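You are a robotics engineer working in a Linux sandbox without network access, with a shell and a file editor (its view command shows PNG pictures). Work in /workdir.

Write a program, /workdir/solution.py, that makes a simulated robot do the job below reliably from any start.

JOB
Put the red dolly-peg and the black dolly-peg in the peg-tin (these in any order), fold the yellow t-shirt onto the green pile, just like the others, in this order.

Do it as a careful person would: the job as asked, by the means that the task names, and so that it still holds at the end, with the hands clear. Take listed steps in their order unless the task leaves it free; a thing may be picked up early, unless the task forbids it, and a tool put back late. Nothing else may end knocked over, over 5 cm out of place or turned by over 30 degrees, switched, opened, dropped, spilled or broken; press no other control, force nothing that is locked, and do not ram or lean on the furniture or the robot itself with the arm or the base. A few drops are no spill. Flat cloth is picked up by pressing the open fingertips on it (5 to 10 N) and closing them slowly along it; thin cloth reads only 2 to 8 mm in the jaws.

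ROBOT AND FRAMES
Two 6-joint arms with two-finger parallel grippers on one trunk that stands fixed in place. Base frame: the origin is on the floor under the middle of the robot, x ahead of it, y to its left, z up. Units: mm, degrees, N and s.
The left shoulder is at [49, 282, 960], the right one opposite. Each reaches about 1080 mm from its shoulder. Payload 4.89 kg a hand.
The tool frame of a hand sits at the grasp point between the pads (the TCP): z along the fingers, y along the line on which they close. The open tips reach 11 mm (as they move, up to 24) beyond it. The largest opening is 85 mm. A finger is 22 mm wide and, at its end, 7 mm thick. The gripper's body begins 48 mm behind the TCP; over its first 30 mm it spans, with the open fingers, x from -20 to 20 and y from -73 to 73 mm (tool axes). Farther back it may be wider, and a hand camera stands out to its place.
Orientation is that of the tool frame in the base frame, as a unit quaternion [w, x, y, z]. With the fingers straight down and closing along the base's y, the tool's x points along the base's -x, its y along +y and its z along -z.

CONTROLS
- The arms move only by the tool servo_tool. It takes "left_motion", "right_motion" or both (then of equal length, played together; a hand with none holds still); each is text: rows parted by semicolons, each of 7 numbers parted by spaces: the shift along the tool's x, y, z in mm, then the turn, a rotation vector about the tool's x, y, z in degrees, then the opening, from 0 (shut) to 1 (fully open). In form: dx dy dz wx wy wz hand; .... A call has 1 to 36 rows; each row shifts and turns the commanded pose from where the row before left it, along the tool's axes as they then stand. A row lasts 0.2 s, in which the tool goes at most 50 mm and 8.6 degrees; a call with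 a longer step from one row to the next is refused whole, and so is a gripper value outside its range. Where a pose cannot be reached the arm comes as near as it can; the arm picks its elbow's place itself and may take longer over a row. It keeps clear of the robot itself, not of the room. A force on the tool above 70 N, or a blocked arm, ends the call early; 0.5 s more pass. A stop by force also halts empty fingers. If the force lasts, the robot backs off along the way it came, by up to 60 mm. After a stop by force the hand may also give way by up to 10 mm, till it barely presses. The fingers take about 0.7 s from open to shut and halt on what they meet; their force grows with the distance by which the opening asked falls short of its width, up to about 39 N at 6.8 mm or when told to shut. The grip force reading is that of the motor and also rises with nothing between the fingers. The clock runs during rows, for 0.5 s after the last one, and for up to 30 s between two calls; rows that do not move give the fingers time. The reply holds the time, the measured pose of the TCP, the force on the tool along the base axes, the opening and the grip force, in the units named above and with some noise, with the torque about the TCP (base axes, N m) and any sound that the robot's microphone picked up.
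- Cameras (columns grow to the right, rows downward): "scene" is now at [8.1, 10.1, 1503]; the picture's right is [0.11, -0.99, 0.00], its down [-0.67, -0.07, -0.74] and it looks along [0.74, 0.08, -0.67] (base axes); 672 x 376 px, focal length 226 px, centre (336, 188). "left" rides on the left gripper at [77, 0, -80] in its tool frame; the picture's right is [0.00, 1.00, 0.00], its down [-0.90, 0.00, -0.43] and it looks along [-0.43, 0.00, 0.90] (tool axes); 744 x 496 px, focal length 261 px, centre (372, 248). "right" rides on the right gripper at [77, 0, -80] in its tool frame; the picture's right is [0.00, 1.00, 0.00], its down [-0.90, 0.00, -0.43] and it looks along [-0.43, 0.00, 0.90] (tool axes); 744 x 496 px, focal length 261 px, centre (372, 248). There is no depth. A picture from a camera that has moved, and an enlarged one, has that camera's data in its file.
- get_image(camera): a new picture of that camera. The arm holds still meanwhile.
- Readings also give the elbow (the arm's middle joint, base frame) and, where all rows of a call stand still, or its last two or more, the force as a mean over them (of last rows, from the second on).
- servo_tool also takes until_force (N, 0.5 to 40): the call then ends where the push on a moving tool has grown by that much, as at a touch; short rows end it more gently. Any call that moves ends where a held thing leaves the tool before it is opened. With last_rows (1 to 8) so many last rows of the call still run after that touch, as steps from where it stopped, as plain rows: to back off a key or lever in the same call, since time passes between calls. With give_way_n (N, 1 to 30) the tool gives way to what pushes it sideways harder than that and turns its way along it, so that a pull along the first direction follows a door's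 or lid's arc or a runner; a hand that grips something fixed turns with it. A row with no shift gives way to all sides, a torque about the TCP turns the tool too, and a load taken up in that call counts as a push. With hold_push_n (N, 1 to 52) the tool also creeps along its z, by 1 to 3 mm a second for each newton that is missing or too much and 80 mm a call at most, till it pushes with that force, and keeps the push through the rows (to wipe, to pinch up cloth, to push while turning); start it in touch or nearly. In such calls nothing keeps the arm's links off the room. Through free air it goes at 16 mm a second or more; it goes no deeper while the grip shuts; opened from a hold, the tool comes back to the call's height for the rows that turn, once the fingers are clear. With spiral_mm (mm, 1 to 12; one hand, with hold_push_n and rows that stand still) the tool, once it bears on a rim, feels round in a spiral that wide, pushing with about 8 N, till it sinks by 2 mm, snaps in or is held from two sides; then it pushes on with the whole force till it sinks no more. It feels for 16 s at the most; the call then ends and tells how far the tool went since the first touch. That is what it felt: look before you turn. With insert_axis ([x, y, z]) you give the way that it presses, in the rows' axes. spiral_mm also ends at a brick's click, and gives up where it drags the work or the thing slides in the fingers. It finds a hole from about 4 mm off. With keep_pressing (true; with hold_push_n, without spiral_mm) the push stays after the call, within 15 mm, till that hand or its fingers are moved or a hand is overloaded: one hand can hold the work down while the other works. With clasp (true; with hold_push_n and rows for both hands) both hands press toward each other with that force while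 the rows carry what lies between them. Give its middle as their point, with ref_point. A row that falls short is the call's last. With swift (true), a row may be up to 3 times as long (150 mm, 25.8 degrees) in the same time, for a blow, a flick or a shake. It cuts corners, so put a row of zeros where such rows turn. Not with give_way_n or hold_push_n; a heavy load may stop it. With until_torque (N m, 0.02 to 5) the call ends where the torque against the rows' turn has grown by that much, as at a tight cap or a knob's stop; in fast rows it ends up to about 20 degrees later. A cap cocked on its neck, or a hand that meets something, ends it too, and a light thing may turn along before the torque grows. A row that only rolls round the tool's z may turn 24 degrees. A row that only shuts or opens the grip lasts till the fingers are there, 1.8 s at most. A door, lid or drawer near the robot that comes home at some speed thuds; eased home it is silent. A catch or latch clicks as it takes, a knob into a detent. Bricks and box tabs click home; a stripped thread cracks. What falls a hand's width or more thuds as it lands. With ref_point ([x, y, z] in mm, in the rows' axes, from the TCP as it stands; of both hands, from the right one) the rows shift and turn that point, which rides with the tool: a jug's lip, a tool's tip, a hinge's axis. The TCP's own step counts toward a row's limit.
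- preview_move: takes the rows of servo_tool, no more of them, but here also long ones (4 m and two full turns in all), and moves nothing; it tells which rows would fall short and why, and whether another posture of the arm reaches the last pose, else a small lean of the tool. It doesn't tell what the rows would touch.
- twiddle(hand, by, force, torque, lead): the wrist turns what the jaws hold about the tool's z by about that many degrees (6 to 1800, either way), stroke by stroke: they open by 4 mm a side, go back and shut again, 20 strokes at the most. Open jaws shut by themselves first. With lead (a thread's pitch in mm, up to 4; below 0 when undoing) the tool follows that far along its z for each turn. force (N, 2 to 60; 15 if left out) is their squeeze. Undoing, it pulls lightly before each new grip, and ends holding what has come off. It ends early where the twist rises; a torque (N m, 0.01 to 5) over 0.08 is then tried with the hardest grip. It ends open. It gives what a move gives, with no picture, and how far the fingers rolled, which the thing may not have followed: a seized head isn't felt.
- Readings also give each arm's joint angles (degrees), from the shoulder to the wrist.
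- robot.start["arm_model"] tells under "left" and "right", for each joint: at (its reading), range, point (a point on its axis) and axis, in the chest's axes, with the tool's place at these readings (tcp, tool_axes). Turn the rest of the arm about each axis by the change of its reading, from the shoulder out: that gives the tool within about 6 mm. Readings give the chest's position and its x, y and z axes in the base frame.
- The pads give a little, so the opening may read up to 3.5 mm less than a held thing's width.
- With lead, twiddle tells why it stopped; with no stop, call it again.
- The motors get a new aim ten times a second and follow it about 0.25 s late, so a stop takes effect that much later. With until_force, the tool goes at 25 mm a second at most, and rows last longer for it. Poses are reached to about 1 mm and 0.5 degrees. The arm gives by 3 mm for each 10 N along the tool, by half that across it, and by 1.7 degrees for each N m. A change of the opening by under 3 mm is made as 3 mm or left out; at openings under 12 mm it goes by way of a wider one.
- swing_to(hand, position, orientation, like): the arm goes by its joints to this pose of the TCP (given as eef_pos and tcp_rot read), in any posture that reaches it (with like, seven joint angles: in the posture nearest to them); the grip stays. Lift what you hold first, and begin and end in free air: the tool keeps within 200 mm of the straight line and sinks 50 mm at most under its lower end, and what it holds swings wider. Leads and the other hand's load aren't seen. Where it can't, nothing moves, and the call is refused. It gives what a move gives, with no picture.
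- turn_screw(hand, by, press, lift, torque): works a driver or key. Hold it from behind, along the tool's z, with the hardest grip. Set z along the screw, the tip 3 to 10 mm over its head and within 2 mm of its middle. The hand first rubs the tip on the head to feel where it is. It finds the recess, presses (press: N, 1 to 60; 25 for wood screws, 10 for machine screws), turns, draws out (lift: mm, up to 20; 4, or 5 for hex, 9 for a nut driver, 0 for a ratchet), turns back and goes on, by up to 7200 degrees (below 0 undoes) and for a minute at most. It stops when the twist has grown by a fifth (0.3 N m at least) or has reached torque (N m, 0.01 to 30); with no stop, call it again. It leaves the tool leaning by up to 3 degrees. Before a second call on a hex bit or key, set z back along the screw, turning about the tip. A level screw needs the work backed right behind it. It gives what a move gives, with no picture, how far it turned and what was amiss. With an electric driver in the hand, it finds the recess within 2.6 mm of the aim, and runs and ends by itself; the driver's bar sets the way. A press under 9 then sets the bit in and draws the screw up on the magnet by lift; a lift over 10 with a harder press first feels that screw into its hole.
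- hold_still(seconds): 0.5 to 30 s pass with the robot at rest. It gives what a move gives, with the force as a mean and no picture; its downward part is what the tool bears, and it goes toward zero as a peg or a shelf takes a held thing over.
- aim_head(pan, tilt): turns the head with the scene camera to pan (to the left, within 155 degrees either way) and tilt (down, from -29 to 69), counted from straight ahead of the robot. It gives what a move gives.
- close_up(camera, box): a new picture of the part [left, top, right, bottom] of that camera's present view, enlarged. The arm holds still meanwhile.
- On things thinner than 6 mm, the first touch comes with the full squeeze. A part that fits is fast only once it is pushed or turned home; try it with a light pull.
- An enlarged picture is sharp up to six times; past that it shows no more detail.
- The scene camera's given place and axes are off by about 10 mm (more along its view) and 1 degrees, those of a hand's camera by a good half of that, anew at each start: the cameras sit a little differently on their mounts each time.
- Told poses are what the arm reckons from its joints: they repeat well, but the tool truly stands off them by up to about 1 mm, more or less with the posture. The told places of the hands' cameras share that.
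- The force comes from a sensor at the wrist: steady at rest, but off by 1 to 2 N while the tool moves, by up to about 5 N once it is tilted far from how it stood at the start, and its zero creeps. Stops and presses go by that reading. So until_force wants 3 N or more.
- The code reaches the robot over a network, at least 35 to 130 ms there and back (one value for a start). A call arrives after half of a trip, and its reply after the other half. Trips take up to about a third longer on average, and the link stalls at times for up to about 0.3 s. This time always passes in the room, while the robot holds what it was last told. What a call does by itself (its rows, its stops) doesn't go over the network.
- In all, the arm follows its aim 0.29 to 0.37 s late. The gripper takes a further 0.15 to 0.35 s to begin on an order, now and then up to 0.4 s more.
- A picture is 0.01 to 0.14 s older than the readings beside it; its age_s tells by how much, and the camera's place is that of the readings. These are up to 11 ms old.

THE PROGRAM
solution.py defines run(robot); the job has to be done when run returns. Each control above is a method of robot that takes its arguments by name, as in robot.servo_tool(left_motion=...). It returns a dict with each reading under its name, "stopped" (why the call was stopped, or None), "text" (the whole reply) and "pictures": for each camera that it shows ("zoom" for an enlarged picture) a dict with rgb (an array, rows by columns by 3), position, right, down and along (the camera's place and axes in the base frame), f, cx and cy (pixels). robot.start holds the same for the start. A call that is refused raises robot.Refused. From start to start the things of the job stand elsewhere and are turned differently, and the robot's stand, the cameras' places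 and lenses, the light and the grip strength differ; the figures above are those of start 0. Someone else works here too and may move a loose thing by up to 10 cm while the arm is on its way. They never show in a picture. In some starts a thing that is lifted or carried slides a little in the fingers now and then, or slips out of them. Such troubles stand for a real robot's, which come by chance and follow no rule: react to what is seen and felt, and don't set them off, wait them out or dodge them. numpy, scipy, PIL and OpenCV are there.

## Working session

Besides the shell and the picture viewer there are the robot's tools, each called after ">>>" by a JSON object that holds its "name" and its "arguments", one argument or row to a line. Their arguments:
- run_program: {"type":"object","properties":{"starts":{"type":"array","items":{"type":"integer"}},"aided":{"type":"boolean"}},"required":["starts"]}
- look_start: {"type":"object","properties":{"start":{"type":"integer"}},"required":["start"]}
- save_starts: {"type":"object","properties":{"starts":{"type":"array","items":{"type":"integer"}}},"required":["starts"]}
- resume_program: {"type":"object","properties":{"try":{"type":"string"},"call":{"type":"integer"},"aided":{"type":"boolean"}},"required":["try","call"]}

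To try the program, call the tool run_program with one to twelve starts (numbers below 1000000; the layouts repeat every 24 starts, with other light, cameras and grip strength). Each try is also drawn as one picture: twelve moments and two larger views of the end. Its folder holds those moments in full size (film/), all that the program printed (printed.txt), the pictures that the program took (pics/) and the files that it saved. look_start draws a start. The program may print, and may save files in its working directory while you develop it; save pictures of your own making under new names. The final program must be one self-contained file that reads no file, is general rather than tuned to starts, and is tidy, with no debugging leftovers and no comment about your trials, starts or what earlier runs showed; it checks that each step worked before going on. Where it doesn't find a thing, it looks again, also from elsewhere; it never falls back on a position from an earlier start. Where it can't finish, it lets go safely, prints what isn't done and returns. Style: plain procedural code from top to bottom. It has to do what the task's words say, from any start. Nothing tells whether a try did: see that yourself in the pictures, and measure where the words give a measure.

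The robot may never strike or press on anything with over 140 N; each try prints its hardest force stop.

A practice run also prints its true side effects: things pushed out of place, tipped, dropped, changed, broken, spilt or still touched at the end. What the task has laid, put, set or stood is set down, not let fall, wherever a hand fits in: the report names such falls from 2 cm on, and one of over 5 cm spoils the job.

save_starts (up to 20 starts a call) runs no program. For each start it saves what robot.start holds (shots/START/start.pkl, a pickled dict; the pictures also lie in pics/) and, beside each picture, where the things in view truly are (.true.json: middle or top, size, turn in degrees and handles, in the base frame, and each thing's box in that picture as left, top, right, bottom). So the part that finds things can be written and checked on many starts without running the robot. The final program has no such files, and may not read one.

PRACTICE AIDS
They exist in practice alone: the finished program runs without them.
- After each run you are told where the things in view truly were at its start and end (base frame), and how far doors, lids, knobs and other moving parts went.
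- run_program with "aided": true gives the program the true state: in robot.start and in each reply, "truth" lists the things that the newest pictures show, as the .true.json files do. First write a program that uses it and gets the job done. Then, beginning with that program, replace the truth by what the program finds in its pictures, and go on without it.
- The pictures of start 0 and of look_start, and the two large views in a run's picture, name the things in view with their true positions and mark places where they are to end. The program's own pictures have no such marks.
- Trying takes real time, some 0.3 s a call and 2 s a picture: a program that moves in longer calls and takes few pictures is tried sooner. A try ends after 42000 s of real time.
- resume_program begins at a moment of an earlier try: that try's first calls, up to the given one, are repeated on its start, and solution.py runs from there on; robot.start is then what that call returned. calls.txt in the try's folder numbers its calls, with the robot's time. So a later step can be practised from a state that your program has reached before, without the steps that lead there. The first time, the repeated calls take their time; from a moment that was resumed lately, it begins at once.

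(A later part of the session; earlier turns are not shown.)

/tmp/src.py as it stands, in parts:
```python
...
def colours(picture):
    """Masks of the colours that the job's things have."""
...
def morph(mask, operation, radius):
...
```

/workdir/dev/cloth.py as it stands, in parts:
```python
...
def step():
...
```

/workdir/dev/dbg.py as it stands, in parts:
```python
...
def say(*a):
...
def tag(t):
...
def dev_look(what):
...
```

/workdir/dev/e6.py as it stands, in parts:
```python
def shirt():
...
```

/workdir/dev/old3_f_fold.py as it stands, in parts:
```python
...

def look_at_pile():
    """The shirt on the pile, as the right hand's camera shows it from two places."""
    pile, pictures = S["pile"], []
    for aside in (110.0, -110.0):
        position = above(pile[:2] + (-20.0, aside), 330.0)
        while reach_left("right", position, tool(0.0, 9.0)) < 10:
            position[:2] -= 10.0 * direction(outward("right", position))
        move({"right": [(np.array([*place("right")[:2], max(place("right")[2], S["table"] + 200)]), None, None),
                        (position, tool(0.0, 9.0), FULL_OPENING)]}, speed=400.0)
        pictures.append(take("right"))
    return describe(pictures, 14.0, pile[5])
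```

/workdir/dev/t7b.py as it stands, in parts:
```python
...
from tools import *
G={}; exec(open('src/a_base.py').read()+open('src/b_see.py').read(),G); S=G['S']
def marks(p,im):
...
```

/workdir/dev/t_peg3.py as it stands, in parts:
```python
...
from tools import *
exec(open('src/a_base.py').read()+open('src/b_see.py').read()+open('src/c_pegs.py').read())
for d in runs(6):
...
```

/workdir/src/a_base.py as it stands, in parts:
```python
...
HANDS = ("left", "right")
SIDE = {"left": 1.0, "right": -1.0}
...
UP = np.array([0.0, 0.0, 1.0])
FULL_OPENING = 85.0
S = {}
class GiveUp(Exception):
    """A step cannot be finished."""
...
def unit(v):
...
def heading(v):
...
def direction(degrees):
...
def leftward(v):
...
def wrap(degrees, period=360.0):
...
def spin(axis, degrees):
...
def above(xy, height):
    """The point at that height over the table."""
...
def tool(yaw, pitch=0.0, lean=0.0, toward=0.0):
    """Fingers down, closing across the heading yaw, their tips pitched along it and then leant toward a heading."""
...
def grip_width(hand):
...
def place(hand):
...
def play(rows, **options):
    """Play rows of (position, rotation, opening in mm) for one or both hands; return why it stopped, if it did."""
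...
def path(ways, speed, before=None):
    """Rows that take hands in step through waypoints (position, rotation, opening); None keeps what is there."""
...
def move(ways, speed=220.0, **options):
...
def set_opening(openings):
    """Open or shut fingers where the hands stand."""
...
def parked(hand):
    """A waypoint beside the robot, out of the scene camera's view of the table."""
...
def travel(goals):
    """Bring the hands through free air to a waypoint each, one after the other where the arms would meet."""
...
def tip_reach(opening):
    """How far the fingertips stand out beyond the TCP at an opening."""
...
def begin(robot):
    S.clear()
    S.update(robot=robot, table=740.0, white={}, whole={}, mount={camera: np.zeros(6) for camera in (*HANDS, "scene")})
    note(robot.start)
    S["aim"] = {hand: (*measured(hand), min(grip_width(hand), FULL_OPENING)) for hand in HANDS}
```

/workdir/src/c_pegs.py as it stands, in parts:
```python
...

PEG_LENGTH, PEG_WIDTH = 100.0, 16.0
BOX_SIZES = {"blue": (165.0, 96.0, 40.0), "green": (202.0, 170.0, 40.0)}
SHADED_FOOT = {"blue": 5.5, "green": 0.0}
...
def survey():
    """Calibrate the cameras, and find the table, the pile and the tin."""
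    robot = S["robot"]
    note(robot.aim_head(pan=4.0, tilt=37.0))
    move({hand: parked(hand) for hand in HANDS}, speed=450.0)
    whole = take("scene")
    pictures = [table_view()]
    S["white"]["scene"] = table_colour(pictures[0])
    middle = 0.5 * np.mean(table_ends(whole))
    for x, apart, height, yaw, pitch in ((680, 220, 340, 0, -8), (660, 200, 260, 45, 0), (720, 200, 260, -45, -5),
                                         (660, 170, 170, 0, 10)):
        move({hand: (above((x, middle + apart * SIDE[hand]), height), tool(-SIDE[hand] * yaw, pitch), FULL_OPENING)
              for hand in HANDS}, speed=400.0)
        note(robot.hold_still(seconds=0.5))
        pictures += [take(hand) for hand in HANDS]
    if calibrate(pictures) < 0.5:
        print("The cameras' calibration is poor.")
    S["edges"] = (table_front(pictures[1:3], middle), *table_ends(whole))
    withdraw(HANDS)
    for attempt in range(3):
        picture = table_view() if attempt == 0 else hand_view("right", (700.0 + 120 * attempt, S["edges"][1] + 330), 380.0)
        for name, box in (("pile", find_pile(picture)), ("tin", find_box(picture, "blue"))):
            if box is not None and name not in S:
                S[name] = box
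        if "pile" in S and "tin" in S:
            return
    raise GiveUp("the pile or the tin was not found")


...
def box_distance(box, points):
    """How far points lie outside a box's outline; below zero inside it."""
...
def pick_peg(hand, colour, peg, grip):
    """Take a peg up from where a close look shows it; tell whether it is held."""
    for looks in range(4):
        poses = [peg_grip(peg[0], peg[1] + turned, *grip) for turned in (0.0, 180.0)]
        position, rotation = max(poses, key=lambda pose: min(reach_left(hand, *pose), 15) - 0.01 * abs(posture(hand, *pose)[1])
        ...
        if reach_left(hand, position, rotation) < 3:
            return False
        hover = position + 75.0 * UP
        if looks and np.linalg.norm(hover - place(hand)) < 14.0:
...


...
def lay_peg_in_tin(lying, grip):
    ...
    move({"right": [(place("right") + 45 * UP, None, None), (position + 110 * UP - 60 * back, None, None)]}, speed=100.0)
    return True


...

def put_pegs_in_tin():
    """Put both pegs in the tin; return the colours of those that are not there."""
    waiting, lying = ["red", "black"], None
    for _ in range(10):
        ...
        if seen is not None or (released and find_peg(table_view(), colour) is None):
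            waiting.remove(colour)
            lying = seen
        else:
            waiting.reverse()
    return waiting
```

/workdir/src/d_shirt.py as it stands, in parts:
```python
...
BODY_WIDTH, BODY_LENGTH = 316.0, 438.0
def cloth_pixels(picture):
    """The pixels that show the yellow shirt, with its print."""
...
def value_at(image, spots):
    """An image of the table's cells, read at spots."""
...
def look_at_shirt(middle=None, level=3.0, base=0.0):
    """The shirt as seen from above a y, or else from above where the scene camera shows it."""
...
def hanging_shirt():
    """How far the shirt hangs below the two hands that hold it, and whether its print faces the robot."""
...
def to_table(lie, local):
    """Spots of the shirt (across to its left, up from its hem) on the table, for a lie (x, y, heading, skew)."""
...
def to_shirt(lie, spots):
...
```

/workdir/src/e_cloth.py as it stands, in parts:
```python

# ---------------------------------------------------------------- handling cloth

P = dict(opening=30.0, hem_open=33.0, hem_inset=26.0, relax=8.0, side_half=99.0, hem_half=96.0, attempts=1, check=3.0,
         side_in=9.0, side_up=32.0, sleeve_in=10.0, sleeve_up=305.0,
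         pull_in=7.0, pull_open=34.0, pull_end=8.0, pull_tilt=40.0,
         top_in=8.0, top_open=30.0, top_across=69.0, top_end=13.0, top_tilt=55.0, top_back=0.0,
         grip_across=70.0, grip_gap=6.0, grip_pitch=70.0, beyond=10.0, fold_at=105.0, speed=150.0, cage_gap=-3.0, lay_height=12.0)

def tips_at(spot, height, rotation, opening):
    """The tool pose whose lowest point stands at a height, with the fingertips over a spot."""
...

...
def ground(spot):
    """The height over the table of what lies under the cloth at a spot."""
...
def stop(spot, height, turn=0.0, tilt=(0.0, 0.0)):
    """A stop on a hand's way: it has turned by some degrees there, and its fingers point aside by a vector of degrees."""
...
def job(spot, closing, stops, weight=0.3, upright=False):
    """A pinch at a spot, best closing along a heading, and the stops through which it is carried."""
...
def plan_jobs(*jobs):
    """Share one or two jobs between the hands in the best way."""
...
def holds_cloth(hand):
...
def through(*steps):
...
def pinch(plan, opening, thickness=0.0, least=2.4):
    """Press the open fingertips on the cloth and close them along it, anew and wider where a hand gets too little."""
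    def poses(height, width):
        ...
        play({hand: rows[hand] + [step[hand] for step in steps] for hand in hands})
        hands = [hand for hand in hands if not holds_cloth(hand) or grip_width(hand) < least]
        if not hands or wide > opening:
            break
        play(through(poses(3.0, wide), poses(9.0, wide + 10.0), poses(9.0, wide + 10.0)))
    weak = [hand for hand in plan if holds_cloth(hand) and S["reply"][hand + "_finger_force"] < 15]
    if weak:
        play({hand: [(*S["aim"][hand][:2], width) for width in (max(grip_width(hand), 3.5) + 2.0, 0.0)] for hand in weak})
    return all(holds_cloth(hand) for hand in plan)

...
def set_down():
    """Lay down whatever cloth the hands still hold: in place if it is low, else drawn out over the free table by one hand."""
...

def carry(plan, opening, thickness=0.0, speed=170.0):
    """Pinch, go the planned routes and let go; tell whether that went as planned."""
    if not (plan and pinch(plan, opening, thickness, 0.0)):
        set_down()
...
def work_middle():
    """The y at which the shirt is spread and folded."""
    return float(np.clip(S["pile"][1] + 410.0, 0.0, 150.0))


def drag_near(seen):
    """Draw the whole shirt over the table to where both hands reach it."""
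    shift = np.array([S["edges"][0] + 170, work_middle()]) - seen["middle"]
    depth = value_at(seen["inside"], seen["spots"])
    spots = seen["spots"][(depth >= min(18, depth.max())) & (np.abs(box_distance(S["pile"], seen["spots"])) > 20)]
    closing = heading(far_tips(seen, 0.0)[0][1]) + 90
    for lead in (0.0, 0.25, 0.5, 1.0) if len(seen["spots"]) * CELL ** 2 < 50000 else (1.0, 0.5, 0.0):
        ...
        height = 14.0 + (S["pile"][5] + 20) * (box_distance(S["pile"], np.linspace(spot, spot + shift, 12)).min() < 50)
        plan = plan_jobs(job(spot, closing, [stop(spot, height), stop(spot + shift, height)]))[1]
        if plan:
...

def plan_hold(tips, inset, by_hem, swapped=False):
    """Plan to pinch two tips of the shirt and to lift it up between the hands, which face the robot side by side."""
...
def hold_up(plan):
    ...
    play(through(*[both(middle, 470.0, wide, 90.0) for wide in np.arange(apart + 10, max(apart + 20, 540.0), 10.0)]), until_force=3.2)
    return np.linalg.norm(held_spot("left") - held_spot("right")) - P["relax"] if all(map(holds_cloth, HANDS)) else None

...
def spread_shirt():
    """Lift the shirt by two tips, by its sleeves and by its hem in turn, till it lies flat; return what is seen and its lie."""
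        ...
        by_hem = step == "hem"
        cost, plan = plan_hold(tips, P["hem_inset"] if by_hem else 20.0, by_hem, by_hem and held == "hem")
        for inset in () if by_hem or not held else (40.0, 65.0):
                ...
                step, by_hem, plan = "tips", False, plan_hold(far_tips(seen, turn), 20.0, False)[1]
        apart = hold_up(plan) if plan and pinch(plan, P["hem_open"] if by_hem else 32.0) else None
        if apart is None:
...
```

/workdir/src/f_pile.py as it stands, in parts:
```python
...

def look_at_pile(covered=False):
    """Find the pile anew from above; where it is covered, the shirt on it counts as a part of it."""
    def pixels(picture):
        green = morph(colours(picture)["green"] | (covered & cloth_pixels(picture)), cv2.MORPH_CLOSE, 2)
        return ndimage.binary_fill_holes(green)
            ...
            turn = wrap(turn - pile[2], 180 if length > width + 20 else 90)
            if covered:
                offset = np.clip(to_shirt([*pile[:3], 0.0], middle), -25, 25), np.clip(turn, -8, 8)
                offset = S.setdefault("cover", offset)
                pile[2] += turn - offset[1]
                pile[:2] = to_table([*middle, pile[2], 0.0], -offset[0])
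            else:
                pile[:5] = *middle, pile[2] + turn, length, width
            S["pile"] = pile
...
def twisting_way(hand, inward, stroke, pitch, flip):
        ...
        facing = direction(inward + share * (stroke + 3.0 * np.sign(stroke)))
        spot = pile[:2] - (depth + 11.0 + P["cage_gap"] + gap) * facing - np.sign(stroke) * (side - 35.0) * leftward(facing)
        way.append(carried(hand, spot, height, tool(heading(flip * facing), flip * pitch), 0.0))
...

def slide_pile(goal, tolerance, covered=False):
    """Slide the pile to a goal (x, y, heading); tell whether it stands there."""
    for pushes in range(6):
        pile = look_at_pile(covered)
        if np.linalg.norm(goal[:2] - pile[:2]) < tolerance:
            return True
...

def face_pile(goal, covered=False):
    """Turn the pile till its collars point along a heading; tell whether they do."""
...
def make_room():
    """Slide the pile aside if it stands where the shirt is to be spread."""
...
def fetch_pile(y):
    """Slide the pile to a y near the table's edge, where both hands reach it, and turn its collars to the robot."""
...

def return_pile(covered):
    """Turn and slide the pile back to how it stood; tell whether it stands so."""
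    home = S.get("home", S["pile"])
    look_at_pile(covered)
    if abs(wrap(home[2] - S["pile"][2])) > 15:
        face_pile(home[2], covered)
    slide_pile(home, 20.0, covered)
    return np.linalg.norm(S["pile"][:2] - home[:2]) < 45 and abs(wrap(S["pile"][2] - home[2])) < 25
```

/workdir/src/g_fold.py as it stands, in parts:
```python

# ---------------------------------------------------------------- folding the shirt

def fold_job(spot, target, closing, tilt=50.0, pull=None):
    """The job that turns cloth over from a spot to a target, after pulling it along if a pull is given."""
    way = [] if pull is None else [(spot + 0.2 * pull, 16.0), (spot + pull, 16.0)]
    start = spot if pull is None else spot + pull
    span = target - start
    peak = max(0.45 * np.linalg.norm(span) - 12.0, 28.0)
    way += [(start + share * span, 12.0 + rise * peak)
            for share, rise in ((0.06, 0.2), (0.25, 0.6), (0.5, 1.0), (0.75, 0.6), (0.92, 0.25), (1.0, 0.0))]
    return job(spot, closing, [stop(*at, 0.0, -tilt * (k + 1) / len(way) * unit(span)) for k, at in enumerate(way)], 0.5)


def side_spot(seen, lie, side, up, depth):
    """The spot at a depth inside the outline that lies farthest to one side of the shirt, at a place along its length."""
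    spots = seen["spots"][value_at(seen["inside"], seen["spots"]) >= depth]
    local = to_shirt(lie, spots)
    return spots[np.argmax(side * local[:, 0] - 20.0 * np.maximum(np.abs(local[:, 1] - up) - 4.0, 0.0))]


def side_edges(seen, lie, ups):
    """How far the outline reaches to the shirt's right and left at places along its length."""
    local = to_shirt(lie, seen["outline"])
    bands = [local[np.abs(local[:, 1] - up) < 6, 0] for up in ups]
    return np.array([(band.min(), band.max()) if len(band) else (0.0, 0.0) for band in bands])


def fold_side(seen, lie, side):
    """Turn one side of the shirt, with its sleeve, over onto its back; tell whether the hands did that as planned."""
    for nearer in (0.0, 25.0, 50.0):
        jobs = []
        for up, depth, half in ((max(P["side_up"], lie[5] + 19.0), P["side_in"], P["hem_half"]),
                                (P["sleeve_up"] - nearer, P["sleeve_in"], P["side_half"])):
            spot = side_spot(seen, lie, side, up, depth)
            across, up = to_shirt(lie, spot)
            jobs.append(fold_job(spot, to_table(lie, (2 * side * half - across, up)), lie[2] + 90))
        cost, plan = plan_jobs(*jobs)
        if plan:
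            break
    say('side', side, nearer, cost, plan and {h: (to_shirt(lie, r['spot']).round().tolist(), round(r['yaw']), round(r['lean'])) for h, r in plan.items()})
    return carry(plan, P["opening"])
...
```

```bash
cd /workdir; grep -h -E '^#.* rows' runs/016_*/log.txt | sed -E 's/.* g[0-9]+ //' | sed -E 's/[0-9.]+/N/g' | sort | uniq -c | sort -rn | head -20; grep -h -E '^   (fit|flaw)' runs/016_*/log.txt | cut -c1-120 | awk '/fit/{print}' | sort -k8 -n | head -20
```

```text
   1417 
     16 stopped in row N (right hand): the force on the tool changed by as much as was asked; the 
     15 stopped in row N (left hand): the force on the tool changed by as much as was asked; the c
     10 stopped in row N (right hand): the force on the tool changed by as much as was asked; the
      4 stopped in row N (left hand): the force on the tool changed by as much as was asked; the 
      1 stopped in row N (right hand): the held thing left the tool; the commanded pose is now th | stopped in row N (right hand): the held thing left the tool; the commanded pose is now the measured one
      1  | left hand out of reach, approached as far as the arm can: row N (row N: joint N at its end (N is at the shoulder); short by N mm and N degrees) | right hand out of reach, approached as far as the arm can: row N (row N: joint N at its end (N is at the shoulder); short by N mm and N degrees)
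   fit [580.8, 6.5, 2.5, 0.0, 310.8, 18.1] 1.2 12.0 0
   fit [580.9, -1.4, 0.1, -0.0, 319.0, 12.6] 1.4 6.0 0
   fit [608.7, -1.3, 2.2, 0.0, 315.9, 16.8] 1.5 6.0 0
   fit [577.9, 11.9, 1.0, 0.0, 311.4, 15.5] 1.6 8.5 0
   fit [626.6, -2.9, 2.2, 0.0, 316.9, 12.6] 1.6 8.0 0
   fit [577.8, 2.1, 361.8, 0.0, 315.6, 18.5] 1.7 10.5 0
   fit [581.4, -4.3, 2.2, 0.0, 317.8, 15.7] 1.7 6.0 0
   fit [578.9, 2.2, 2.4, 0.0, 316.0, 15.2] 1.8 7.7 0
   fit [576.9, -3.1, 361.6, 0.0, 314.6, 14.9] 1.9 6.1 0
   fit [577.0, 4.9, -0.0, -0.0, 311.1, 16.7] 1.9 6.0 0
   fit [575.7, -3.7, 1.9, 0.0, 312.4, 18.5] 2.4 10.0 0
   fit [578.4, 2.4, 363.1, 0.0, 315.6, 17.3] 2.4 8.0 0
   fit [642.4, -95.7, 29.2, 0.1, 304.1, 48.0] 5.6 18.0 0
   fit [652.7, 56.2, 15.7, -0.0, 304.7, 56.4] 5.7 26.5 0
   fit [652.0, 56.7, 15.5, -0.0, 304.3, 58.1] 5.9 24.0 0
   fit [1057.7, 33.5, 182.5, -0.1, 297.3, 63.4] 6.7 27.0 0
   fit [784.2, 242.3, 273.8, 0.0, 302.4, 106.9] 7.0 18.0 0
   fit [753.3, -206.3, 82.2, 0.1, 269.9, 104.6] 7.3 26.0 0
   fit [770.1, -265.0, 85.3, 0.0, 295.9, 101.1] 7.3 22.0 0
   fit [774.0, 263.2, 274.2, 0.0, 295.7, 102.6] 7.4 20.0 0
```

```bash
cd /workdir; cat dev/t12.py; python3 dev/t21.py 16
```

```text
from t9 import *
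import re
def fine(r,a,b,level,pile=None,size=340,cam=1):
    setup(a,r); m=G['footprint']([a,b],level); c=G['table_cells']()[m]; c=(c.max(0)+c.min(0))/2
    low,high=c-size/2,c+size/2-.01
    im=top((a,b)[cam],low,high,z=740+level,step=.85)
    if pile is not None:
        pts=G['to_table']([*pile[:3],0],[(94.5*i,114.5*j+7) for i,j in ((1,1),(1,-1),(-1,-1),(-1,1))])
        cv2.polylines(im,[((high-pts)[:,::-1]/.85).astype(np.int32)],True,(255,0,0),1)
    cv2.putText(im,r[4:]+' '+a['tag']+' #%d'%a['n'],(3,12),0,.45,(0,0,0)); return im
def pile_at(r,n):
    p=None
    for l in open(f'runs/{r}/log.txt'):
        if l.startswith('#%d '%n): return p
        if l.startswith('   pile'): p=np.array(eval(re.findall(r'\[[^\]]*\]',l)[0]))
if __name__=='__main__':
    ims=[]
    for r in sys.argv[1:]:
        D,st=stages(r); row=[]
        for a,b in st:
            if a['tag'] in('half','turn'): row.append(fine(r,a,b,12.))
            if a['tag']=='transfer': row.append(fine(r,a,b,52.,pile_at(r,a['n'])))
        row.append(fine(r,*st[-1],52.))
        p=[p for p in D['pics'] if p['camera']=='scene'][-1]; im=bgr(p,'')[:,120:552]; row.append(cv2.resize(im,(400,400)))
        ims+=(row+[np.zeros_like(row[0])]*5)[:5 if len(row)>4 else 4]
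    mont(ims,'v/a.png',5 if len(row)>4 else 4)
016_start3 fold 173 width 186.0 turn 5 507 40.0 [[573.0, 749.0], [572.0, 741.0]]
      on pile [-106. -131.] [93. 84.] size [204. 192.] turn 5 340 31.0
016_start4 fold 172 width 182.0 turn 0 604 34.0 [[574.0, 747.0], [575.0, 751.0]]
      on pile [ -97. -110.] [ 96. 119.] size [224. 187.] turn -3 569 32.0
016_start8 fold 173 width 187.0 turn 0 614 34.0 [[571.0, 738.0], [574.0, 742.0]]
      on pile [ -98. -129.] [96. 88.] size [213. 192.] turn 1 556 32.0
016_start10 fold 178 width 188.0 turn 3 537 47.0 [[572.0, 751.0], [581.0, 752.0]]
      on pile [-103. -133.] [94. 75.] size [205. 195.] turn 1 443 40.0
016_start11 fold 168 width 192.0 turn 2 632 40.0 [[579.0, 749.0], [572.0, 742.0]]
      on pile [-105. -124.] [101.  90.] size [209. 197.] turn 0 403 34.0
016_start12 fold 170 width 181.0 turn 2 555 37.0 [[566.0, 753.0], [564.0, 735.0]]
      on pile [ -96. -126.] [95. 86.] size [207. 188.] turn 1 490 35.0
016_start14 fold 164 width 182.0 turn 1 624 37.0 [[619.0, 743.0], [623.0, 738.0]]
      on pile [ -98. -104.] [ 98. 120.] size [222. 188.] turn -3 557 36.0
016_start15 fold 176 width 185.0 turn -2 638 36.0 [[585.0, 754.0], [587.0, 757.0]]
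      on pile [ -98. -108.] [102. 122.] size [223. 193.] turn -2 576 35.0
016_start17 fold 169 width 189.0 turn 5 324 44.0 [[568.0, 725.0], [562.0, 737.0]]
      on pile [-109. -137.] [91. 87.] size [207. 194.] turn 2 238 38.0
016_start18 fold 166 width 183.0 turn 6 669 34.0 [[575.0, 748.0], [575.0, 740.0]]
016_start20 fold 170 width 196.0 turn 1 553 39.0 [[578.0, 744.0], [570.0, 741.0]]
      on pile [-106. -127.] [103.  86.] size [212. 204.] turn 0 493 35.0
016_start22 fold 156 width 178.0 turn 6 593 40.0 [[608.0, 719.0], [611.0, 731.0]]
      on pile [-112. -122.] [93. 99.] size [205. 184.] turn 9 481 38.0
```

```bash
cd /workdir; mkdir -p dev/bak016 && cp src/*.py dev/dbg.py dev/bak016/ && python3 - <<'EOF'
import re
def sub(path, pairs):
    s = open(path).read()
    for a, b in pairs:
        assert s.count(a) == 1, (path, a, s.count(a))
        s = s.replace(a, b)
    open(path, 'w').write(s)

s = open('src/e_cloth.py').read()
s = s[:s.index('P = dict(')] + '\n' + s[s.index('def tips_at'):]
s = s.replace('handling cloth\n\n\ndef', 'handling cloth\n\ndef')
open('src/e_cloth.py', 'w').write(s)
sub('src/e_cloth.py', [
('''        hands = [hand for hand in hands if not holds_cloth(hand) or grip_width(hand) < least]
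        if not hands or wide > opening:
            break
        play(through(poses(3.0, wide), poses(9.0, wide + 10.0), poses(9.0, wide + 10.0)))
    weak = [hand for hand in plan if holds_cloth(hand) and S["reply"][hand + "_finger_force"] < 15]
    if weak:
        play({hand: [(*S["aim"][hand][:2], width) for width in (max(grip_width(hand), 3.5) + 2.0, 0.0)] for hand in weak})
    return''', '''        weak = [hand for hand in hands if holds_cloth(hand) and grip_width(hand) >= least and S["reply"][hand + "_finger_force"] < 15]
        if weak:
            play({hand: [(*S["aim"][hand][:2], width) for width in (max(grip_width(hand), 3.5) + 2.0, 0.0)] for hand in weak})
        hands = [hand for hand in hands if not holds_cloth(hand) or grip_width(hand) < least]
        if not hands or wide > opening:
            break
        play(through(poses(3.0, wide), poses(9.0, wide + 10.0), poses(9.0, wide + 10.0)))
        least = 0.0
    return'''),
('''def carry(plan, opening, thickness=0.0, speed=170.0):''', '''def carry(plan, opening, thickness=0.0, least=0.0, speed=170.0):'''),
('pinch(plan, opening, thickness, 0.0)', 'pinch(plan, opening, thickness, least)'),
('''    return float(np.clip(S["pile"][1] + 410.0, 0.0, 150.0))
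''', '''    return float(np.clip(max(S["pile"][1] + 410.0, S["tin"][1] + 235.0), 0.0, 150.0))


def firm_spots(seen, depth):
    """The spots well inside the shirt's outline that have level ground under them."""
    spots = seen["spots"]
    inside = value_at(seen["inside"], spots) * ((np.abs(box_distance(S["pile"], spots)) > 20) & (spots[:, 0] > S["edges"][0] + 22))
    return spots[inside >= min(depth, inside.max())]
'''),
('''    depth = value_at(seen["inside"], seen["spots"])
    spots = seen["spots"][(depth >= min(18, depth.max())) & (np.abs(box_distance(S["pile"], seen["spots"])) > 20)]
    closing = heading''', '''    spots, closing = firm_spots(seen, 18.0), heading'''),
('[stop(spot, height), stop(spot + shift, height)]', '[stop(spot, height), stop(spot + 0.9 * shift, height), stop(spot + shift, 14.0)]'),
('''def plan_hold(''', '''def shake_out():
    """Undo the shirt's folds: lift it with one hand and draw it out over the table, then again by the end that hung lowest."""
    way = direction(180.0)
    for _ in range(2):
        seen = look_at_shirt(None, 8.0)
        spots = firm_spots(seen, 16.0)
        spot = spots[np.argmax(spots @ way - 0.3 * np.abs((spots - seen["middle"]) @ leftward(way)))]
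        near = np.array([S["edges"][0] + 170, spot[1]])
        plan = plan_jobs(job(spot, heading(way) + 90, [stop(spot, ground(spot) + 60), stop(near, 470.0)], 0.1, True))[1]
        say('shake', spot, plan and {h: (round(r['yaw']), round(r['lean'])) for h, r in plan.items()})
        if plan is None:
            drag_near(seen)
        elif pinch(plan, 28.0, 2.0, 0.0):
            move({hand: plan[hand]["way"] for hand in plan}, speed=260.0)
            way = np.array([0.0, -SIDE[next(iter(plan))]])
        set_down()


def plan_hold('''),
(' - P["relax"] if', ' - 8.0 if'),
('P["hem_inset"]', '26.0'), ('P["hem_open"]', '33.0'),
])

sub('src/f_pile.py', [
('''def look_at_pile(covered=False):
    """Find the pile anew from above; where it is covered, the shirt on it counts as a part of it."""
    def pixels(picture):
        green = morph(colours(picture)["green"] | (covered & cloth_pixels(picture)), cv2.MORPH_CLOSE, 2)''',
'''def look_at_pile():
    """Find the pile anew from above; once the shirt covers it, that counts as a part of it, at the offset first seen."""
    def pixels(picture):
        green = morph(colours(picture)["green"] | (S["covered"] & cloth_pixels(picture)), cv2.MORPH_CLOSE, 2)'''),
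('''            if covered:
                offset = np.clip(to_shirt([*pile[:3], 0.0], middle), -25, 25), np.clip(turn, -8, 8)
                offset = S.setdefault("cover", offset)
                pile[2] += turn - offset[1]
                pile[:2] = to_table([*middle, pile[2], 0.0], -offset[0])
            else:
''', '''            if S["covered"]:
                S["offset"] = S["offset"] or (np.clip(to_shirt([*pile[:3], 0.0], middle), -25, 25), np.clip(turn, -8, 8))
                pile[2] += turn - S["offset"][1]
                pile[:2] = to_table([*middle, pile[2], 0.0], -S["offset"][0])
            else:
                S["offset"] = None
'''),
('(depth + 11.0 + P["cage_gap"] + gap)', '(depth + 8.0 + gap)'),
('def slide_pile(goal, tolerance, covered=False):', 'def slide_pile(goal, tolerance):'),
('        pile = look_at_pile(covered)\n        if np', '        pile = look_at_pile()\n        if np'),
('def face_pile(goal, covered=False):', 'def face_pile(goal):'),
('            return False\n        look_at_pile(covered)', '            return False\n        look_at_pile()'),
('''def return_pile(covered):
    """Turn and slide the pile back to how it stood; tell whether it stands so."""
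    home = S.get("home", S["pile"])
    look_at_pile(covered)
    if abs(wrap(home[2] - S["pile"][2])) > 15:
        face_pile(home[2], covered)
    slide_pile(home, 20.0, covered)
    return np.linalg.norm(S["pile"][:2] - home[:2]) < 45 and abs(wrap(S["pile"][2] - home[2])) < 25
''', '''def pile_is_home(distance=45.0, turn=25.0):
    home = S.get("home", S["pile"])
    return np.linalg.norm(S["pile"][:2] - home[:2]) < distance and abs(wrap(S["pile"][2] - home[2])) < turn


def return_pile():
    """Turn and slide the pile back to how it stood."""
    look_at_pile()
    for _ in range(2):
        if abs(wrap(S["home"][2] - S["pile"][2])) > 15:
            face_pile(S["home"][2])
        slide_pile(S["home"], 20.0)
        if pile_is_home(30.0, 18.0):
            return
'''),
])
sub('src/a_base.py', [('table=740.0, white={}, whole={}, mount', 'table=740.0, covered=False, white={}, whole={},\n             mount')])

open('src/g_fold.py', 'w').write('''

# ---------------------------------------------------------------- folding the shirt

FOLDED_HALF_WIDTH, FOLD_FROM_EDGE = 91.0, 171.0
SHOULDER_ACROSS, SHOULDER_INSET, SHOULDER_OPENING = 73.0, 10.0, 38.0


def fold_job(spot, target, closing, tilt):
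    """The job that turns cloth over from a spot to a target, with the fingers tilting back by some degrees on the way."""
    span = target - spot
    peak = max(0.45 * np.linalg.norm(span) - 12.0, 28.0)
    arc = ((0.06, 0.2), (0.25, 0.6), (0.5, 1.0), (0.75, 0.6), (0.92, 0.25), (1.0, 0.0))
    return job(spot, closing, [stop(spot + share * span, 12.0 + rise * peak, 0.0, -tilt * (k + 1) / len(arc) * unit(span))
                               for k, (share, rise) in enumerate(arc)], 0.5)


def side_spot(seen, lie, side, up, depth):
    """The spot at a depth inside the outline that lies farthest to one side of the shirt, at a place along its length."""
    spots = seen["spots"][value_at(seen["inside"], seen["spots"]) >= depth]
    local = to_shirt(lie, spots)
    return spots[np.argmax(side * local[:, 0] - 20.0 * np.maximum(np.abs(local[:, 1] - up) - 4.0, 0.0))]


def end_spot(seen, lie, across, end, depth):
    """The spot at a depth inside the outline that lies farthest to the hem (-1) or the collar (1), at a place across the shirt."""
    return side_spot(seen, np.array([*lie[:2], lie[2] + 90, 0.0]), -end, across, depth)


def side_edges(seen, lie, ups):
    """How far the outline reaches to the shirt's right and left at places along its length."""
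    local = to_shirt(lie, seen["outline"])
    bands = [local[np.abs(local[:, 1] - up) < 6, 0] for up in ups]
    return np.array([(band.min(), band.max()) if len(band) else (0.0, 0.0) for band in bands])


def measure_folded(seen, turn, span):
    """The lie of a shirt with folded sides, whose heading is about the given one: (x, y, heading, 0, length, width)."""
    ups = np.arange(-span - 10.0, span + 1.0, 10.0)
    for _ in range(2):
        lie = np.array([*seen["middle"], turn, 0.0])
        edges = side_edges(seen, lie, ups)
        slope, centre = np.polyfit(ups, edges.mean(1), 1)
        turn += np.degrees(np.arctan(slope))
    local = to_shirt(lie, seen["outline"]) - (centre, 0.0)
    behind = local[(np.abs(local[:, 0]) < 60) & (local[:, 1] < 0), 1]
    start = np.median(behind) if len(behind) else local[:, 1].min()
    return np.array([*to_table(lie, (centre, start)), turn, 0.0, local[:, 1].max() - start, np.diff(edges).mean()])


def fold_side(seen, lie, side, slack):
    """Turn one side of the shirt, with its sleeve, over onto its back; return what is seen then, if the fold is straight."""
    for _ in range(2):
        for sleeve_up in (305.0, 280.0, 255.0):
            jobs = []
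            for up, depth, crease in ((max(32.0, lie[5] + 19.0), 9.0, 96.0), (sleeve_up, 10.0, 99.0)):
                spot = side_spot(seen, lie, side, up, depth)
                across, up = to_shirt(lie, spot)
                if side * across > crease + 25:
                    jobs.append(fold_job(spot, to_table(lie, (2 * side * crease - across, up)), lie[2] + 90, 50.0))
            plan = plan_jobs(*jobs)[1] if jobs else None
            if plan:
                break
        say('side', side, sleeve_up, plan and {h: (to_shirt(lie, r['spot']).round().tolist(), round(r['yaw']), round(r['lean'])) for h, r in plan.items()})
        if plan is None:
            return None
        carry(plan, 30.0)
        seen = look_at_shirt(seen["middle"][1], 8.0)
        edge = side * side_edges(seen, lie, np.linspace(lie[5] + 35, 370, 9))[:, int(side > 0)]
        say('edge', edge)
        if np.abs(edge - FOLDED_HALF_WIDTH).max() < 20.0 * slack:
            return seen
    return None


def pull_hem(seen, turn):
    """Pull the narrow strip by its hem till that stands out over the table's edge; return what is seen then, if it does."""
    for _ in range(2):
        strip = measure_folded(seen, turn, 140.0)
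        end = np.array([S["edges"][0] - 8.0, to_table(strip, (0.0, 280.0))[1]])
        jobs = []
        for across in (-64.0, 64.0):
            spot, target = end_spot(seen, strip, across, -1, 7.0), end + (0.0, across)
            jobs.append(job(spot, strip[2], [stop(spot + share * (target - spot), 10.0, -share * wrap(strip[2]), (share * 40.0, 0.0))
                                             for share in (0.3, 1.0)], 0.5))
        carry(plan_jobs(*jobs)[1], 34.0, thickness=1.5, speed=90.0)
        seen = look_at_shirt(seen["middle"][1], 8.0)
        hem = [end_spot(seen, measure_folded(seen, 0.0, 130.0), across, -1, 2.0)[0] - S["edges"][0] for across in (-64.0, 64.0)]
        say('pull', strip, measure_folded(seen, 0.0, 130.0), np.array(hem))
        if max(hem) < 0.0:
            return seen
        if min(hem) < -10.0:
            break
    return None


def fold_top(seen):
    """Turn the strip's upper half over by its shoulders, till they too stand out over the edge; return what is seen then."""
    for _ in range(2):
        strip = measure_folded(seen, 0.0, 130.0)
        if strip[4] < 0.85 * BODY_LENGTH:
            break
        ahead = direction(strip[2])
        end = strip[:2] - (strip[0] - S["edges"][0] + 13.0) / ahead[0] * ahead
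        jobs = []
        for side in (-1, 1):
            spot = end_spot(seen, strip, side * SHOULDER_ACROSS, 1, SHOULDER_INSET)
            jobs.append(fold_job(spot, end + to_shirt(strip, spot)[0] * leftward(ahead), strip[2] + 22.0 * side, 50.0))
        plan = plan_jobs(*jobs)[1]
        say('top', strip, end, plan and {h: (r['spot'].round().tolist(), round(r['yaw']), round(np.degrees(np.arccos(-r['rotation'][2, 2]))), round(r['lean'])) for h, r in plan.items()})
        carry(plan, SHOULDER_OPENING, least=2.4)
        seen = look_at_shirt(seen["middle"][1], 14.0)
    return seen


def face_flaw(seen, lie):
    """How far a folded shirt is from being smooth, with its print showing in the middle; 1 is the most that will do."""
    body = seen["spots"][value_at(seen["inside"], seen["spots"]) > 8]
    if len(seen["print"]) < 150 or len(body) == 0:
        return np.inf
    say('face', len(seen["print"]), to_shirt(lie, seen["print"]).mean(0), np.percentile(value_at(seen["height"], body), (50, 90)))
    return max(abs(to_shirt(lie, seen["print"])[:, 0].mean()) / 20.0, np.percentile(value_at(seen["height"], body), 90) / 41.0)


def good_packet(seen, slack):
    """The lie of the folded shirt at the table's edge, if it is square and of the right size."""
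    packet = measure_folded(seen, 180.0, 50.0)
    widest = np.abs(to_shirt(packet, seen["outline"])[:, 0]).max()
    flaws = (abs(packet[0] - S["edges"][0] - FOLD_FROM_EDGE) / 18.0, abs(packet[5] - 186.0) / 17.0, abs(wrap(packet[2] - 180.0)) / 9.0,
             (widest - FOLDED_HALF_WIDTH) / 20.0, face_flaw(seen, packet))
    say('packet', packet, (100 * np.array(flaws)).round())
    return packet if max(flaws) < slack else None


def fold_on_table(slack):
    """Spread the shirt face down, fold its sides in and its upper half down; return the lie of the packet, or None."""
    tag('heap')
    seen, lie = spread_shirt()
    for side in (1, -1):
        tag('side%d' % side)
        seen = seen and fold_side(seen, lie, side, slack)
    tag('pull')
    seen = seen and pull_hem(seen, lie[2])
    tag('top')
    return seen and good_packet(fold_top(seen), slack)


# ---------------------------------------------------------------- laying the shirt on the pile

def scoop(hand, spot, height, opening, turn):
    """A waypoint with the fingers nearly level and one over the other, the pad of the lower tip at a spot and a height."""
    rotation = tool(turn - 14.0 * SIDE[hand], 70.0) @ spin(UP, 90.0 * SIDE[hand])
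    upward = rotation[:, 1] * np.sign(rotation[2, 1])
    return above(spot, height) - tip_reach(opening) * rotation[:, 2] + opening / 2 * upward, rotation, opening


def scoops(middle, height, opening, turn=0.0):
    """Such waypoints for both hands, side by side."""
    return {hand: scoop(hand, middle + SIDE[hand] * 70.0 * direction(turn + 90), height, opening, turn) for hand in HANDS}


def grip_packet(packet):
    """Take all layers of the folded shirt where they stand out over the table's edge; return where, or None."""
    spot = to_table(packet, (0.0, (S["edges"][0] - 9.0 - packet[0]) / direction(packet[2])[0]))
    behind = spot - (38.0, 0.0)
    travel(scoops(behind, 90.0, FULL_OPENING))
    if not move(through(scoops(behind, -50.0, FULL_OPENING), scoops(spot, -50.0, FULL_OPENING)), 130.0):
        closing = ((-46, 72), (-38, 62), (-28, 52), (-18, 42), (-9, 32), (-3, 26), (0, 20), (1, 14), (1, 0), (1, 0), (1, 0))
        play(through(*[scoops(spot, height, opening) for height, opening in closing]))
        if all(map(holds_cloth, HANDS)):
            return spot
        set_opening(dict.fromkeys(HANDS, 26.0))
    move(through(scoops(behind - (15.0, 0.0), -5.0, 26.0), scoops(behind - (15.0, 0.0), 90.0, 26.0)), 130.0)
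    return None


def lay_on_pile(packet, start):
    """Lift the gripped shirt by its collar end, lower its fold onto that of the pile and draw it down; tell whether that was done."""
    pile, top = S["pile"], S["pile"][5] + 2.0
    length, lifted = np.linalg.norm(packet[:2] - start), 0.4 * (packet[:2] - start)
    high = top + length + 45.0
    lifting = through(scoops(start, 25.0, 0.0), scoops(start + 0.5 * lifted, 0.6 * length, 0.0), scoops(start + lifted, high, 0.0))
    if move(lifting, 150.0) or not all(map(holds_cloth, HANDS)) or hanging_shirt()[0] > length + 60:
        set_down()
        return False
    skew = wrap(packet[2] - 180.0)
    turn = wrap(pile[2] - 180.0) - 0.7 * skew + 1.0

    def over_pile(near, up, opening):
        aside = 0.7 * np.sin(np.radians(skew)) * max(length - near, 0.0)
        return scoops(to_table([*pile[:3], 0.0], (aside, near - 105.0)), top + up, opening, turn)

    stops = [(-10.0, high - top), (-10.0, length)]
    stops += [(near * length, up * length) for near, up in ((0.05, 0.85), (0.3, 0.7), (0.58, 0.5), (0.84, 0.27), (0.96, 0.14))]
    rows = path(through(*[over_pile(near, up, 0.0) for near, up in stops + [(length, 12.0)]]), 150.0)
    leaving = [over_pile(length + back, 12.0 + up, 22.0) for back, up in ((0, 0), (0, 0), (8, 0), (25, 0), (50, 5), (65, 30), (70, 70))]
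    if play({hand: rows[hand] + [step[hand] for step in leaving] for hand in HANDS}):
        set_down()
        return False
    S["covered"] = True
    return True


def lies_neatly(slack):
    """Whether the shirt lies smooth and face up on the pile, flush with the others on all four sides."""
    pile = S["pile"]
    seen = look_at_shirt(pile[1], 14.0, pile[5] + 2.0)
    lie = [*pile[:2] + 7.0 * direction(pile[2]), pile[2], 0.0]
    local = to_shirt(lie, seen["outline"])
    beyond = np.array([local.max(0), -local.min(0)]) - (pile[4] / 2 + 5.5, pile[3] / 2 + 7.0)
    flaws = beyond.max() / 13.0, -beyond.min() / 20.0, np.abs(beyond.sum(0)).max() / 22.0, face_flaw(seen, lie)
    say('neat', beyond.round(), (100 * np.array(flaws)).round(), round(wrap(measure_folded(seen, pile[2], 60.0)[2] - pile[2])))
    dev_look('laid')
    return max(flaws) < slack


def fold_onto_pile(again, slack):
    """Fold the shirt, lay it on the pile and put that back; tell whether the shirt then lies neatly."""
    if again:
        tag('shake')
        shake_out()
        S["covered"] = False
    tag('room')
    make_room()
    packet = fold_on_table(slack)
    if packet is None:
        return False
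    tag('fetch')
    fetch_pile(min(packet[1] - 275.0, -250.0))
    tag('transfer')
    for _ in range(2):
        packet = good_packet(look_at_shirt(packet[1], 14.0), slack + 0.2)
        if packet is None:
            return False
        start = grip_packet(packet)
        if start is not None:
            break
    if start is None or not lay_on_pile(packet, start) or not lies_neatly(slack):
        return False
    tag('home')
    return_pile()
    return lies_neatly(slack + 0.4)
''')
open('src/h_run.py', 'w').write('''

# ---------------------------------------------------------------- the job

def free_hands():
    """Lay down what the hands hold and park them."""
    set_down()
    travel({hand: parked(hand) for hand in HANDS})


def guarded(step, *arguments):
    """The result of a step; where it cannot be finished, None, with the hands freed."""
    try:
        return step(*arguments)
    except (GiveUp, S["robot"].Refused) as reason:
        print("Stopped:", reason)
        if step is not free_hands:
            guarded(free_hands)
        return None


def run(robot):
    begin(robot)
    pegs_in, folded = [], False
    if guarded(survey):
        guarded(put_pegs_in_tin, pegs_in)
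        for attempt, slack in enumerate((1.0, 1.1, 1.3, 2.0)):
            folded = guarded(fold_onto_pile, attempt > 0, slack)
            if folded:
                break
        if not pile_is_home():
            guarded(return_pile)
        if not pile_is_home():
            print("Not done: the green pile is not back in its place.")
    guarded(free_hands)
    for colour in PEG_COLOURS:
        if colour not in pegs_in:
            print("Not done: the %s peg is not in the tin." % colour)
    if not folded:
        print("Not done: the yellow t-shirt does not lie neatly folded on the pile.")
''')
sub('src/c_pegs.py', [
('PEG_LENGTH, PEG_WIDTH = 100.0, 16.0\n', 'PEG_COLOURS = ("red", "black")\nPEG_LENGTH, PEG_WIDTH = 100.0, 16.0\n'),
('"""Calibrate the cameras, and find the table, the pile and the tin."""', '"""Calibrate the cameras, and find the table, the pile and the tin; tell that they were found."""'),
('            return\n    raise GiveUp("the pile or', '            return True\n    raise GiveUp("the pile or'),
('''def put_pegs_in_tin():
    """Put both pegs in the tin; return the colours of those that are not there."""
    waiting, lying = ["red", "black"], None''', '''def put_pegs_in_tin(done):
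    """Put both pegs in the tin, and list the colours of those that are there."""
    waiting, lying = list(PEG_COLOURS), None'''),
('''            waiting.remove(colour)
''', '''            done.append(waiting.pop(0))
'''),
('''            waiting.reverse()
    return waiting
''', '''            waiting.reverse()
'''),
])
EOF
sed -n '/== pull/,/== top/p' runs/016_start*/log.txt | grep -E '^   pull' | cut -c1-80; grep -h '^   top' runs/016_start*/log.txt | cut -c1-80
```

```text
   pull [587.5, 12.9, 1.9, 0.0, 436.1, 181.4] [582.0, 22.1] 148.2 {'right': ([59
   pull [589.9, -0.6, 0.4, 0.0, 418.9, 178.4] [582.0, 1.2] 148.6 {'right': ([598
   pull [588.7, 11.8, 1.8, 0.0, 421.8, 177.3] [582.0, 20.4] 148.4 {'right': ([59
   pull [638.0, -3.1, 2.6, 0.0, 427.0, 168.1] [630.0, 9.6] 156.8 {'right': ([646
   pull [589.8, -5.6, 0.3, 0.0, 425.5, 179.8] [582.0, -4.3] 148.2 {'right': ([59
   pull [586.0, 2.7, 2.6, 0.0, 429.6, 184.6] [582.0, 15.7] 148.1 {'right': ([594
   pull [587.2, -8.8, 362.3, 0.0, 422.0, 176.8] [582.0, 2.6] 147.4 {'right': ([5
   pull [588.0, -5.5, 2.7, 0.0, 423.5, 181.1] [582.0, 7.7] 148.4 {'right': ([594
   pull [624.8, 1.1, 2.0, 0.0, 416.0, 175.3] [590.0, 10.8] 153.5 {'right': ([626
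   pull [588.2, 2.5, 362.9, 0.0, 421.0, 178.9] [582.0, 16.8] 148.4 {'right': ([5
   pull [593.4, -11.7, 3.5, 0.0, 426.6, 176.0] [588.0, 5.3] 149.1 {'right': ([60
   pull [588.0, -3.2, 361.6, 0.0, 422.4, 183.2] [576.0, 4.7] 153.4 {'right': ([5
   top [574.1, 19.9, 0.2, 0.0, 433.7, 180.5] [582.0, 20.0] 243.4 {'right': ([974
   top [576.4, -1.5, 0.5, 0.0, 412.8, 179.1] [572.0, -1.5] 236.7 {'right': ([966
   top [566.7, 17.5, 0.4, 0.0, 421.4, 175.3] [577.0, 17.6] 240.1 {'right': ([964
   top [620.2, 7.4, 0.7, 0.0, 422.7, 168.6] [625.0, 7.4] 281.5 {'right': ([1016.
   top [573.7, -5.0, -0.6, 0.0, 426.5, 179.3] [577.0, -5.1] 249.4 {'right': ([97
   top [573.1, 11.3, 1.2, 0.0, 420.4, 184.5] [577.0, 11.4] 240.2 {'right': ([970
   top [574.7, -2.3, 1.3, 0.0, 420.0, 175.9] [577.0, -2.2] 236.9 {'right': ([960
   top [588.0, 4.4, 1.6, 0.0, 404.4, 183.7] [577.0, 4.1] 239.4 {'right': ([968.0
   top [621.7, 6.7, 2.6, 0.0, 380.8, 174.7] [625.0, 6.8] 249.7 {'right': ([982.0
   top [574.8, 8.5, 2.6, 0.0, 418.1, 179.7] [577.0, 8.6] 243.0 {'right': ([972.0
   top [572.8, 4.7, 1.1, 0.0, 427.3, 175.2] [577.0, 4.8] 243.2 {'right': ([972.0
   top [571.1, -0.1, 1.6, 0.0, 420.0, 182.4] [577.0, 0.1] 243.0 {'right': ([970.
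```

```bash
cd /workdir; cat dev/t9.py | head -40; cat dev/tools.py; sed -n 200,260p dev/world.py
```

```text
from t8b import *
def stages(r):
    D=load(r); P=D['pics']; out=[]
    for a,b in zip(P,P[1:]):
        if a['tag'] and a['camera']=='left' and b['camera']=='right' and b['n']==a['n']+1: out.append((a,b))
    return D,out
def view(r,a,b,half=290,step=2.0,level=3.):
    setup(a,r); m=G['footprint']([a,b],level); cells=G['table_cells'](); c=cells[m].mean(0)
    low,high=(570,c[1]-half),(1090,c[1]+half)
    im=top(a,low,high,step=step)
    cv2.putText(im,r[9:]+' '+a['tag']+' #%d'%a['n'],(3,12),0,.45,(0,0,0)); return im
if __name__=='__main__':
    ims=[]
    for r in sys.argv[1:]:
        D,st=stages(r)
        ims+=[view(r,a,b) for a,b in st]
    mont(ims,'v/a.png',7)
import pickle,numpy as np,cv2,sys,glob,os
sys.path.insert(0,'/workdir')
from mont import mont
def load(d):
    D=pickle.load(open(f'/workdir/runs/{d}/pics.pkl','rb'))
    for p in D['pics']: p['rgb']=np.ascontiguousarray(cv2.imdecode(p['png'],1)[...,::-1])
    return D
def bgr(p,label=None):
    im=np.ascontiguousarray((p['rgb'] if isinstance(p,dict) else p)[...,::-1])
    if label is None and isinstance(p,dict): label='%d %s'%(p['n'],p['tag'])
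    if label: cv2.putText(im,label,(4,22),0,.7,(0,0,0),4);cv2.putText(im,label,(4,22),0,.7,(255,255,255),1)
    return im
def runs(n):
    return sorted([os.path.basename(d) for d in glob.glob('/workdir/runs/%03d_*'%n)],key=lambda s:int(s.split('start')[1].split('_')[0]))
        col[cl] = cc; im[on] = np.clip(col * (.6 + .45 * np.abs(n @ [.3, .25, .92]))[t][:, None], 0, 255)
        return dict(cam, rgb=im)
    def get_image(s, camera):
        return dict(pictures={camera: s.render(*s.camera(camera), camera)}, truth=s.truth())
    def close_up(s, camera, box):
        cam, W, H = s.camera(camera); k = min(W / (box[2] - box[0]), H / (box[3] - box[1]))
        cam.update(f=cam['f'] * k, cx=(cam['cx'] - (box[0] + box[2]) / 2) * k + W / 2, cy=(cam['cy'] - (box[1] + box[3]) / 2) * k + H / 2)
        return dict(pictures=dict(zoom=s.render(cam, W, H, camera)), truth=s.truth())
    def snap(s, label='', size=200, span=700.0, centre=None):
        m = (s.c.X.max(0) + s.c.X.min(0)) / 2 if centre is None else centre; high = s.c.X[:, 2].max() > 160
        cam = dict(position=m + Z0 + [-5000, 0, 0], right=[0, -1., 0], down=[0, 0, -1.], along=[1., 0, 0]) if high else dict(position=np.array([m[0], m[1], 5740.]), right=[0, -1., 0], down=[-1., 0, 0], along=[0, 0, -1.])
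        im = np.ascontiguousarray(s.render(dict(cam, f=5000 * size / span, cx=size / 2, cy=size / 2), size, size, arms=False, faces=True)['rgb'][..., ::-1])
        for h in s.pose:
            if s.held[h]:
                d = s.pose[h][0] + 20 * s.pose[h][1][:, 2] - cam['position']; cv2.circle(im, tuple((np.array([d @ cam['right'], d @ cam['down']]) * size / span + size / 2).astype(int)), 3, (0, 0, 0), -1)
        cv2.putText(im, label, (2, 11), 0, .38, (255, 255, 255), 1); s.film.append(im); return im
def start(src, seed, **kw):
    open('/tmp/src.py', 'w').write(src); G = {}; exec(compile(src, '/tmp/src.py', 'exec'), G); w = World(G, seed, **kw); G['begin'](w); S = G['S']
    S.update(edges=w.edges, pile=np.array([*w.pile, 202, 170, 40.]), tin=np.array([1070, w.pile[1], 90, 165, 96, 40.]), white={c: np.array([165, 155, 140.]) for c in ('scene', 'left', 'right')})
    S['whole']['scene'] = dict(w.get_image('scene')['pictures']['scene'], camera='scene'); return G, w
def source(*extra):
    import glob; return ''.join(open(f).read() for f in sorted(glob.glob('/workdir/src/*.py')) + ['/workdir/dev/dbg.py'] + ['/workdir/dev/%s.py' % e for e in extra])
def sheet(films, out='/workdir/v/a.png', cols=None):
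    cols = cols or max(map(len, films)); z = np.zeros_like(films[0][0]); mont([im for f in films for im in (f + [z] * cols)[:cols]], out, cols)
def pmap(f, items):
    import multiprocessing as mp
    with mp.get_context('fork').Pool(2) as p: return p.map(f, items, 1)
def filming(w, every=.4, span=560., size=170, view=(-.35, -.75, .55), count=14):
    """Take oblique pictures while the world advances."""
    a0 = w.advance; st = dict(t=0); frames = []
    def adv(dt):
        a0(dt); st['t'] += dt
        if st['t'] >= every - 1e-6 and len(frames) < count:
            st['t'] = 0; m = (w.c.X.max(0) + w.c.X.min(0)) / 2; v = np.array(view) / np.linalg.norm(view); r = np.cross(-v, [0, 0, 1.]); r /= np.linalg.norm(r)
            cam = dict(position=m + Z0 + 5000 * v, right=r, down=np.cross(-v, r), along=-v, f=5000 * size / span, cx=size / 2, cy=size / 2)
            frames.append(np.ascontiguousarray(w.render(cam, size, size, arms=False, faces=True)['rgb'][..., ::-1]))
    w.advance = adv
    def stop(): w.advance = a0; w.film += frames
    return stop
```

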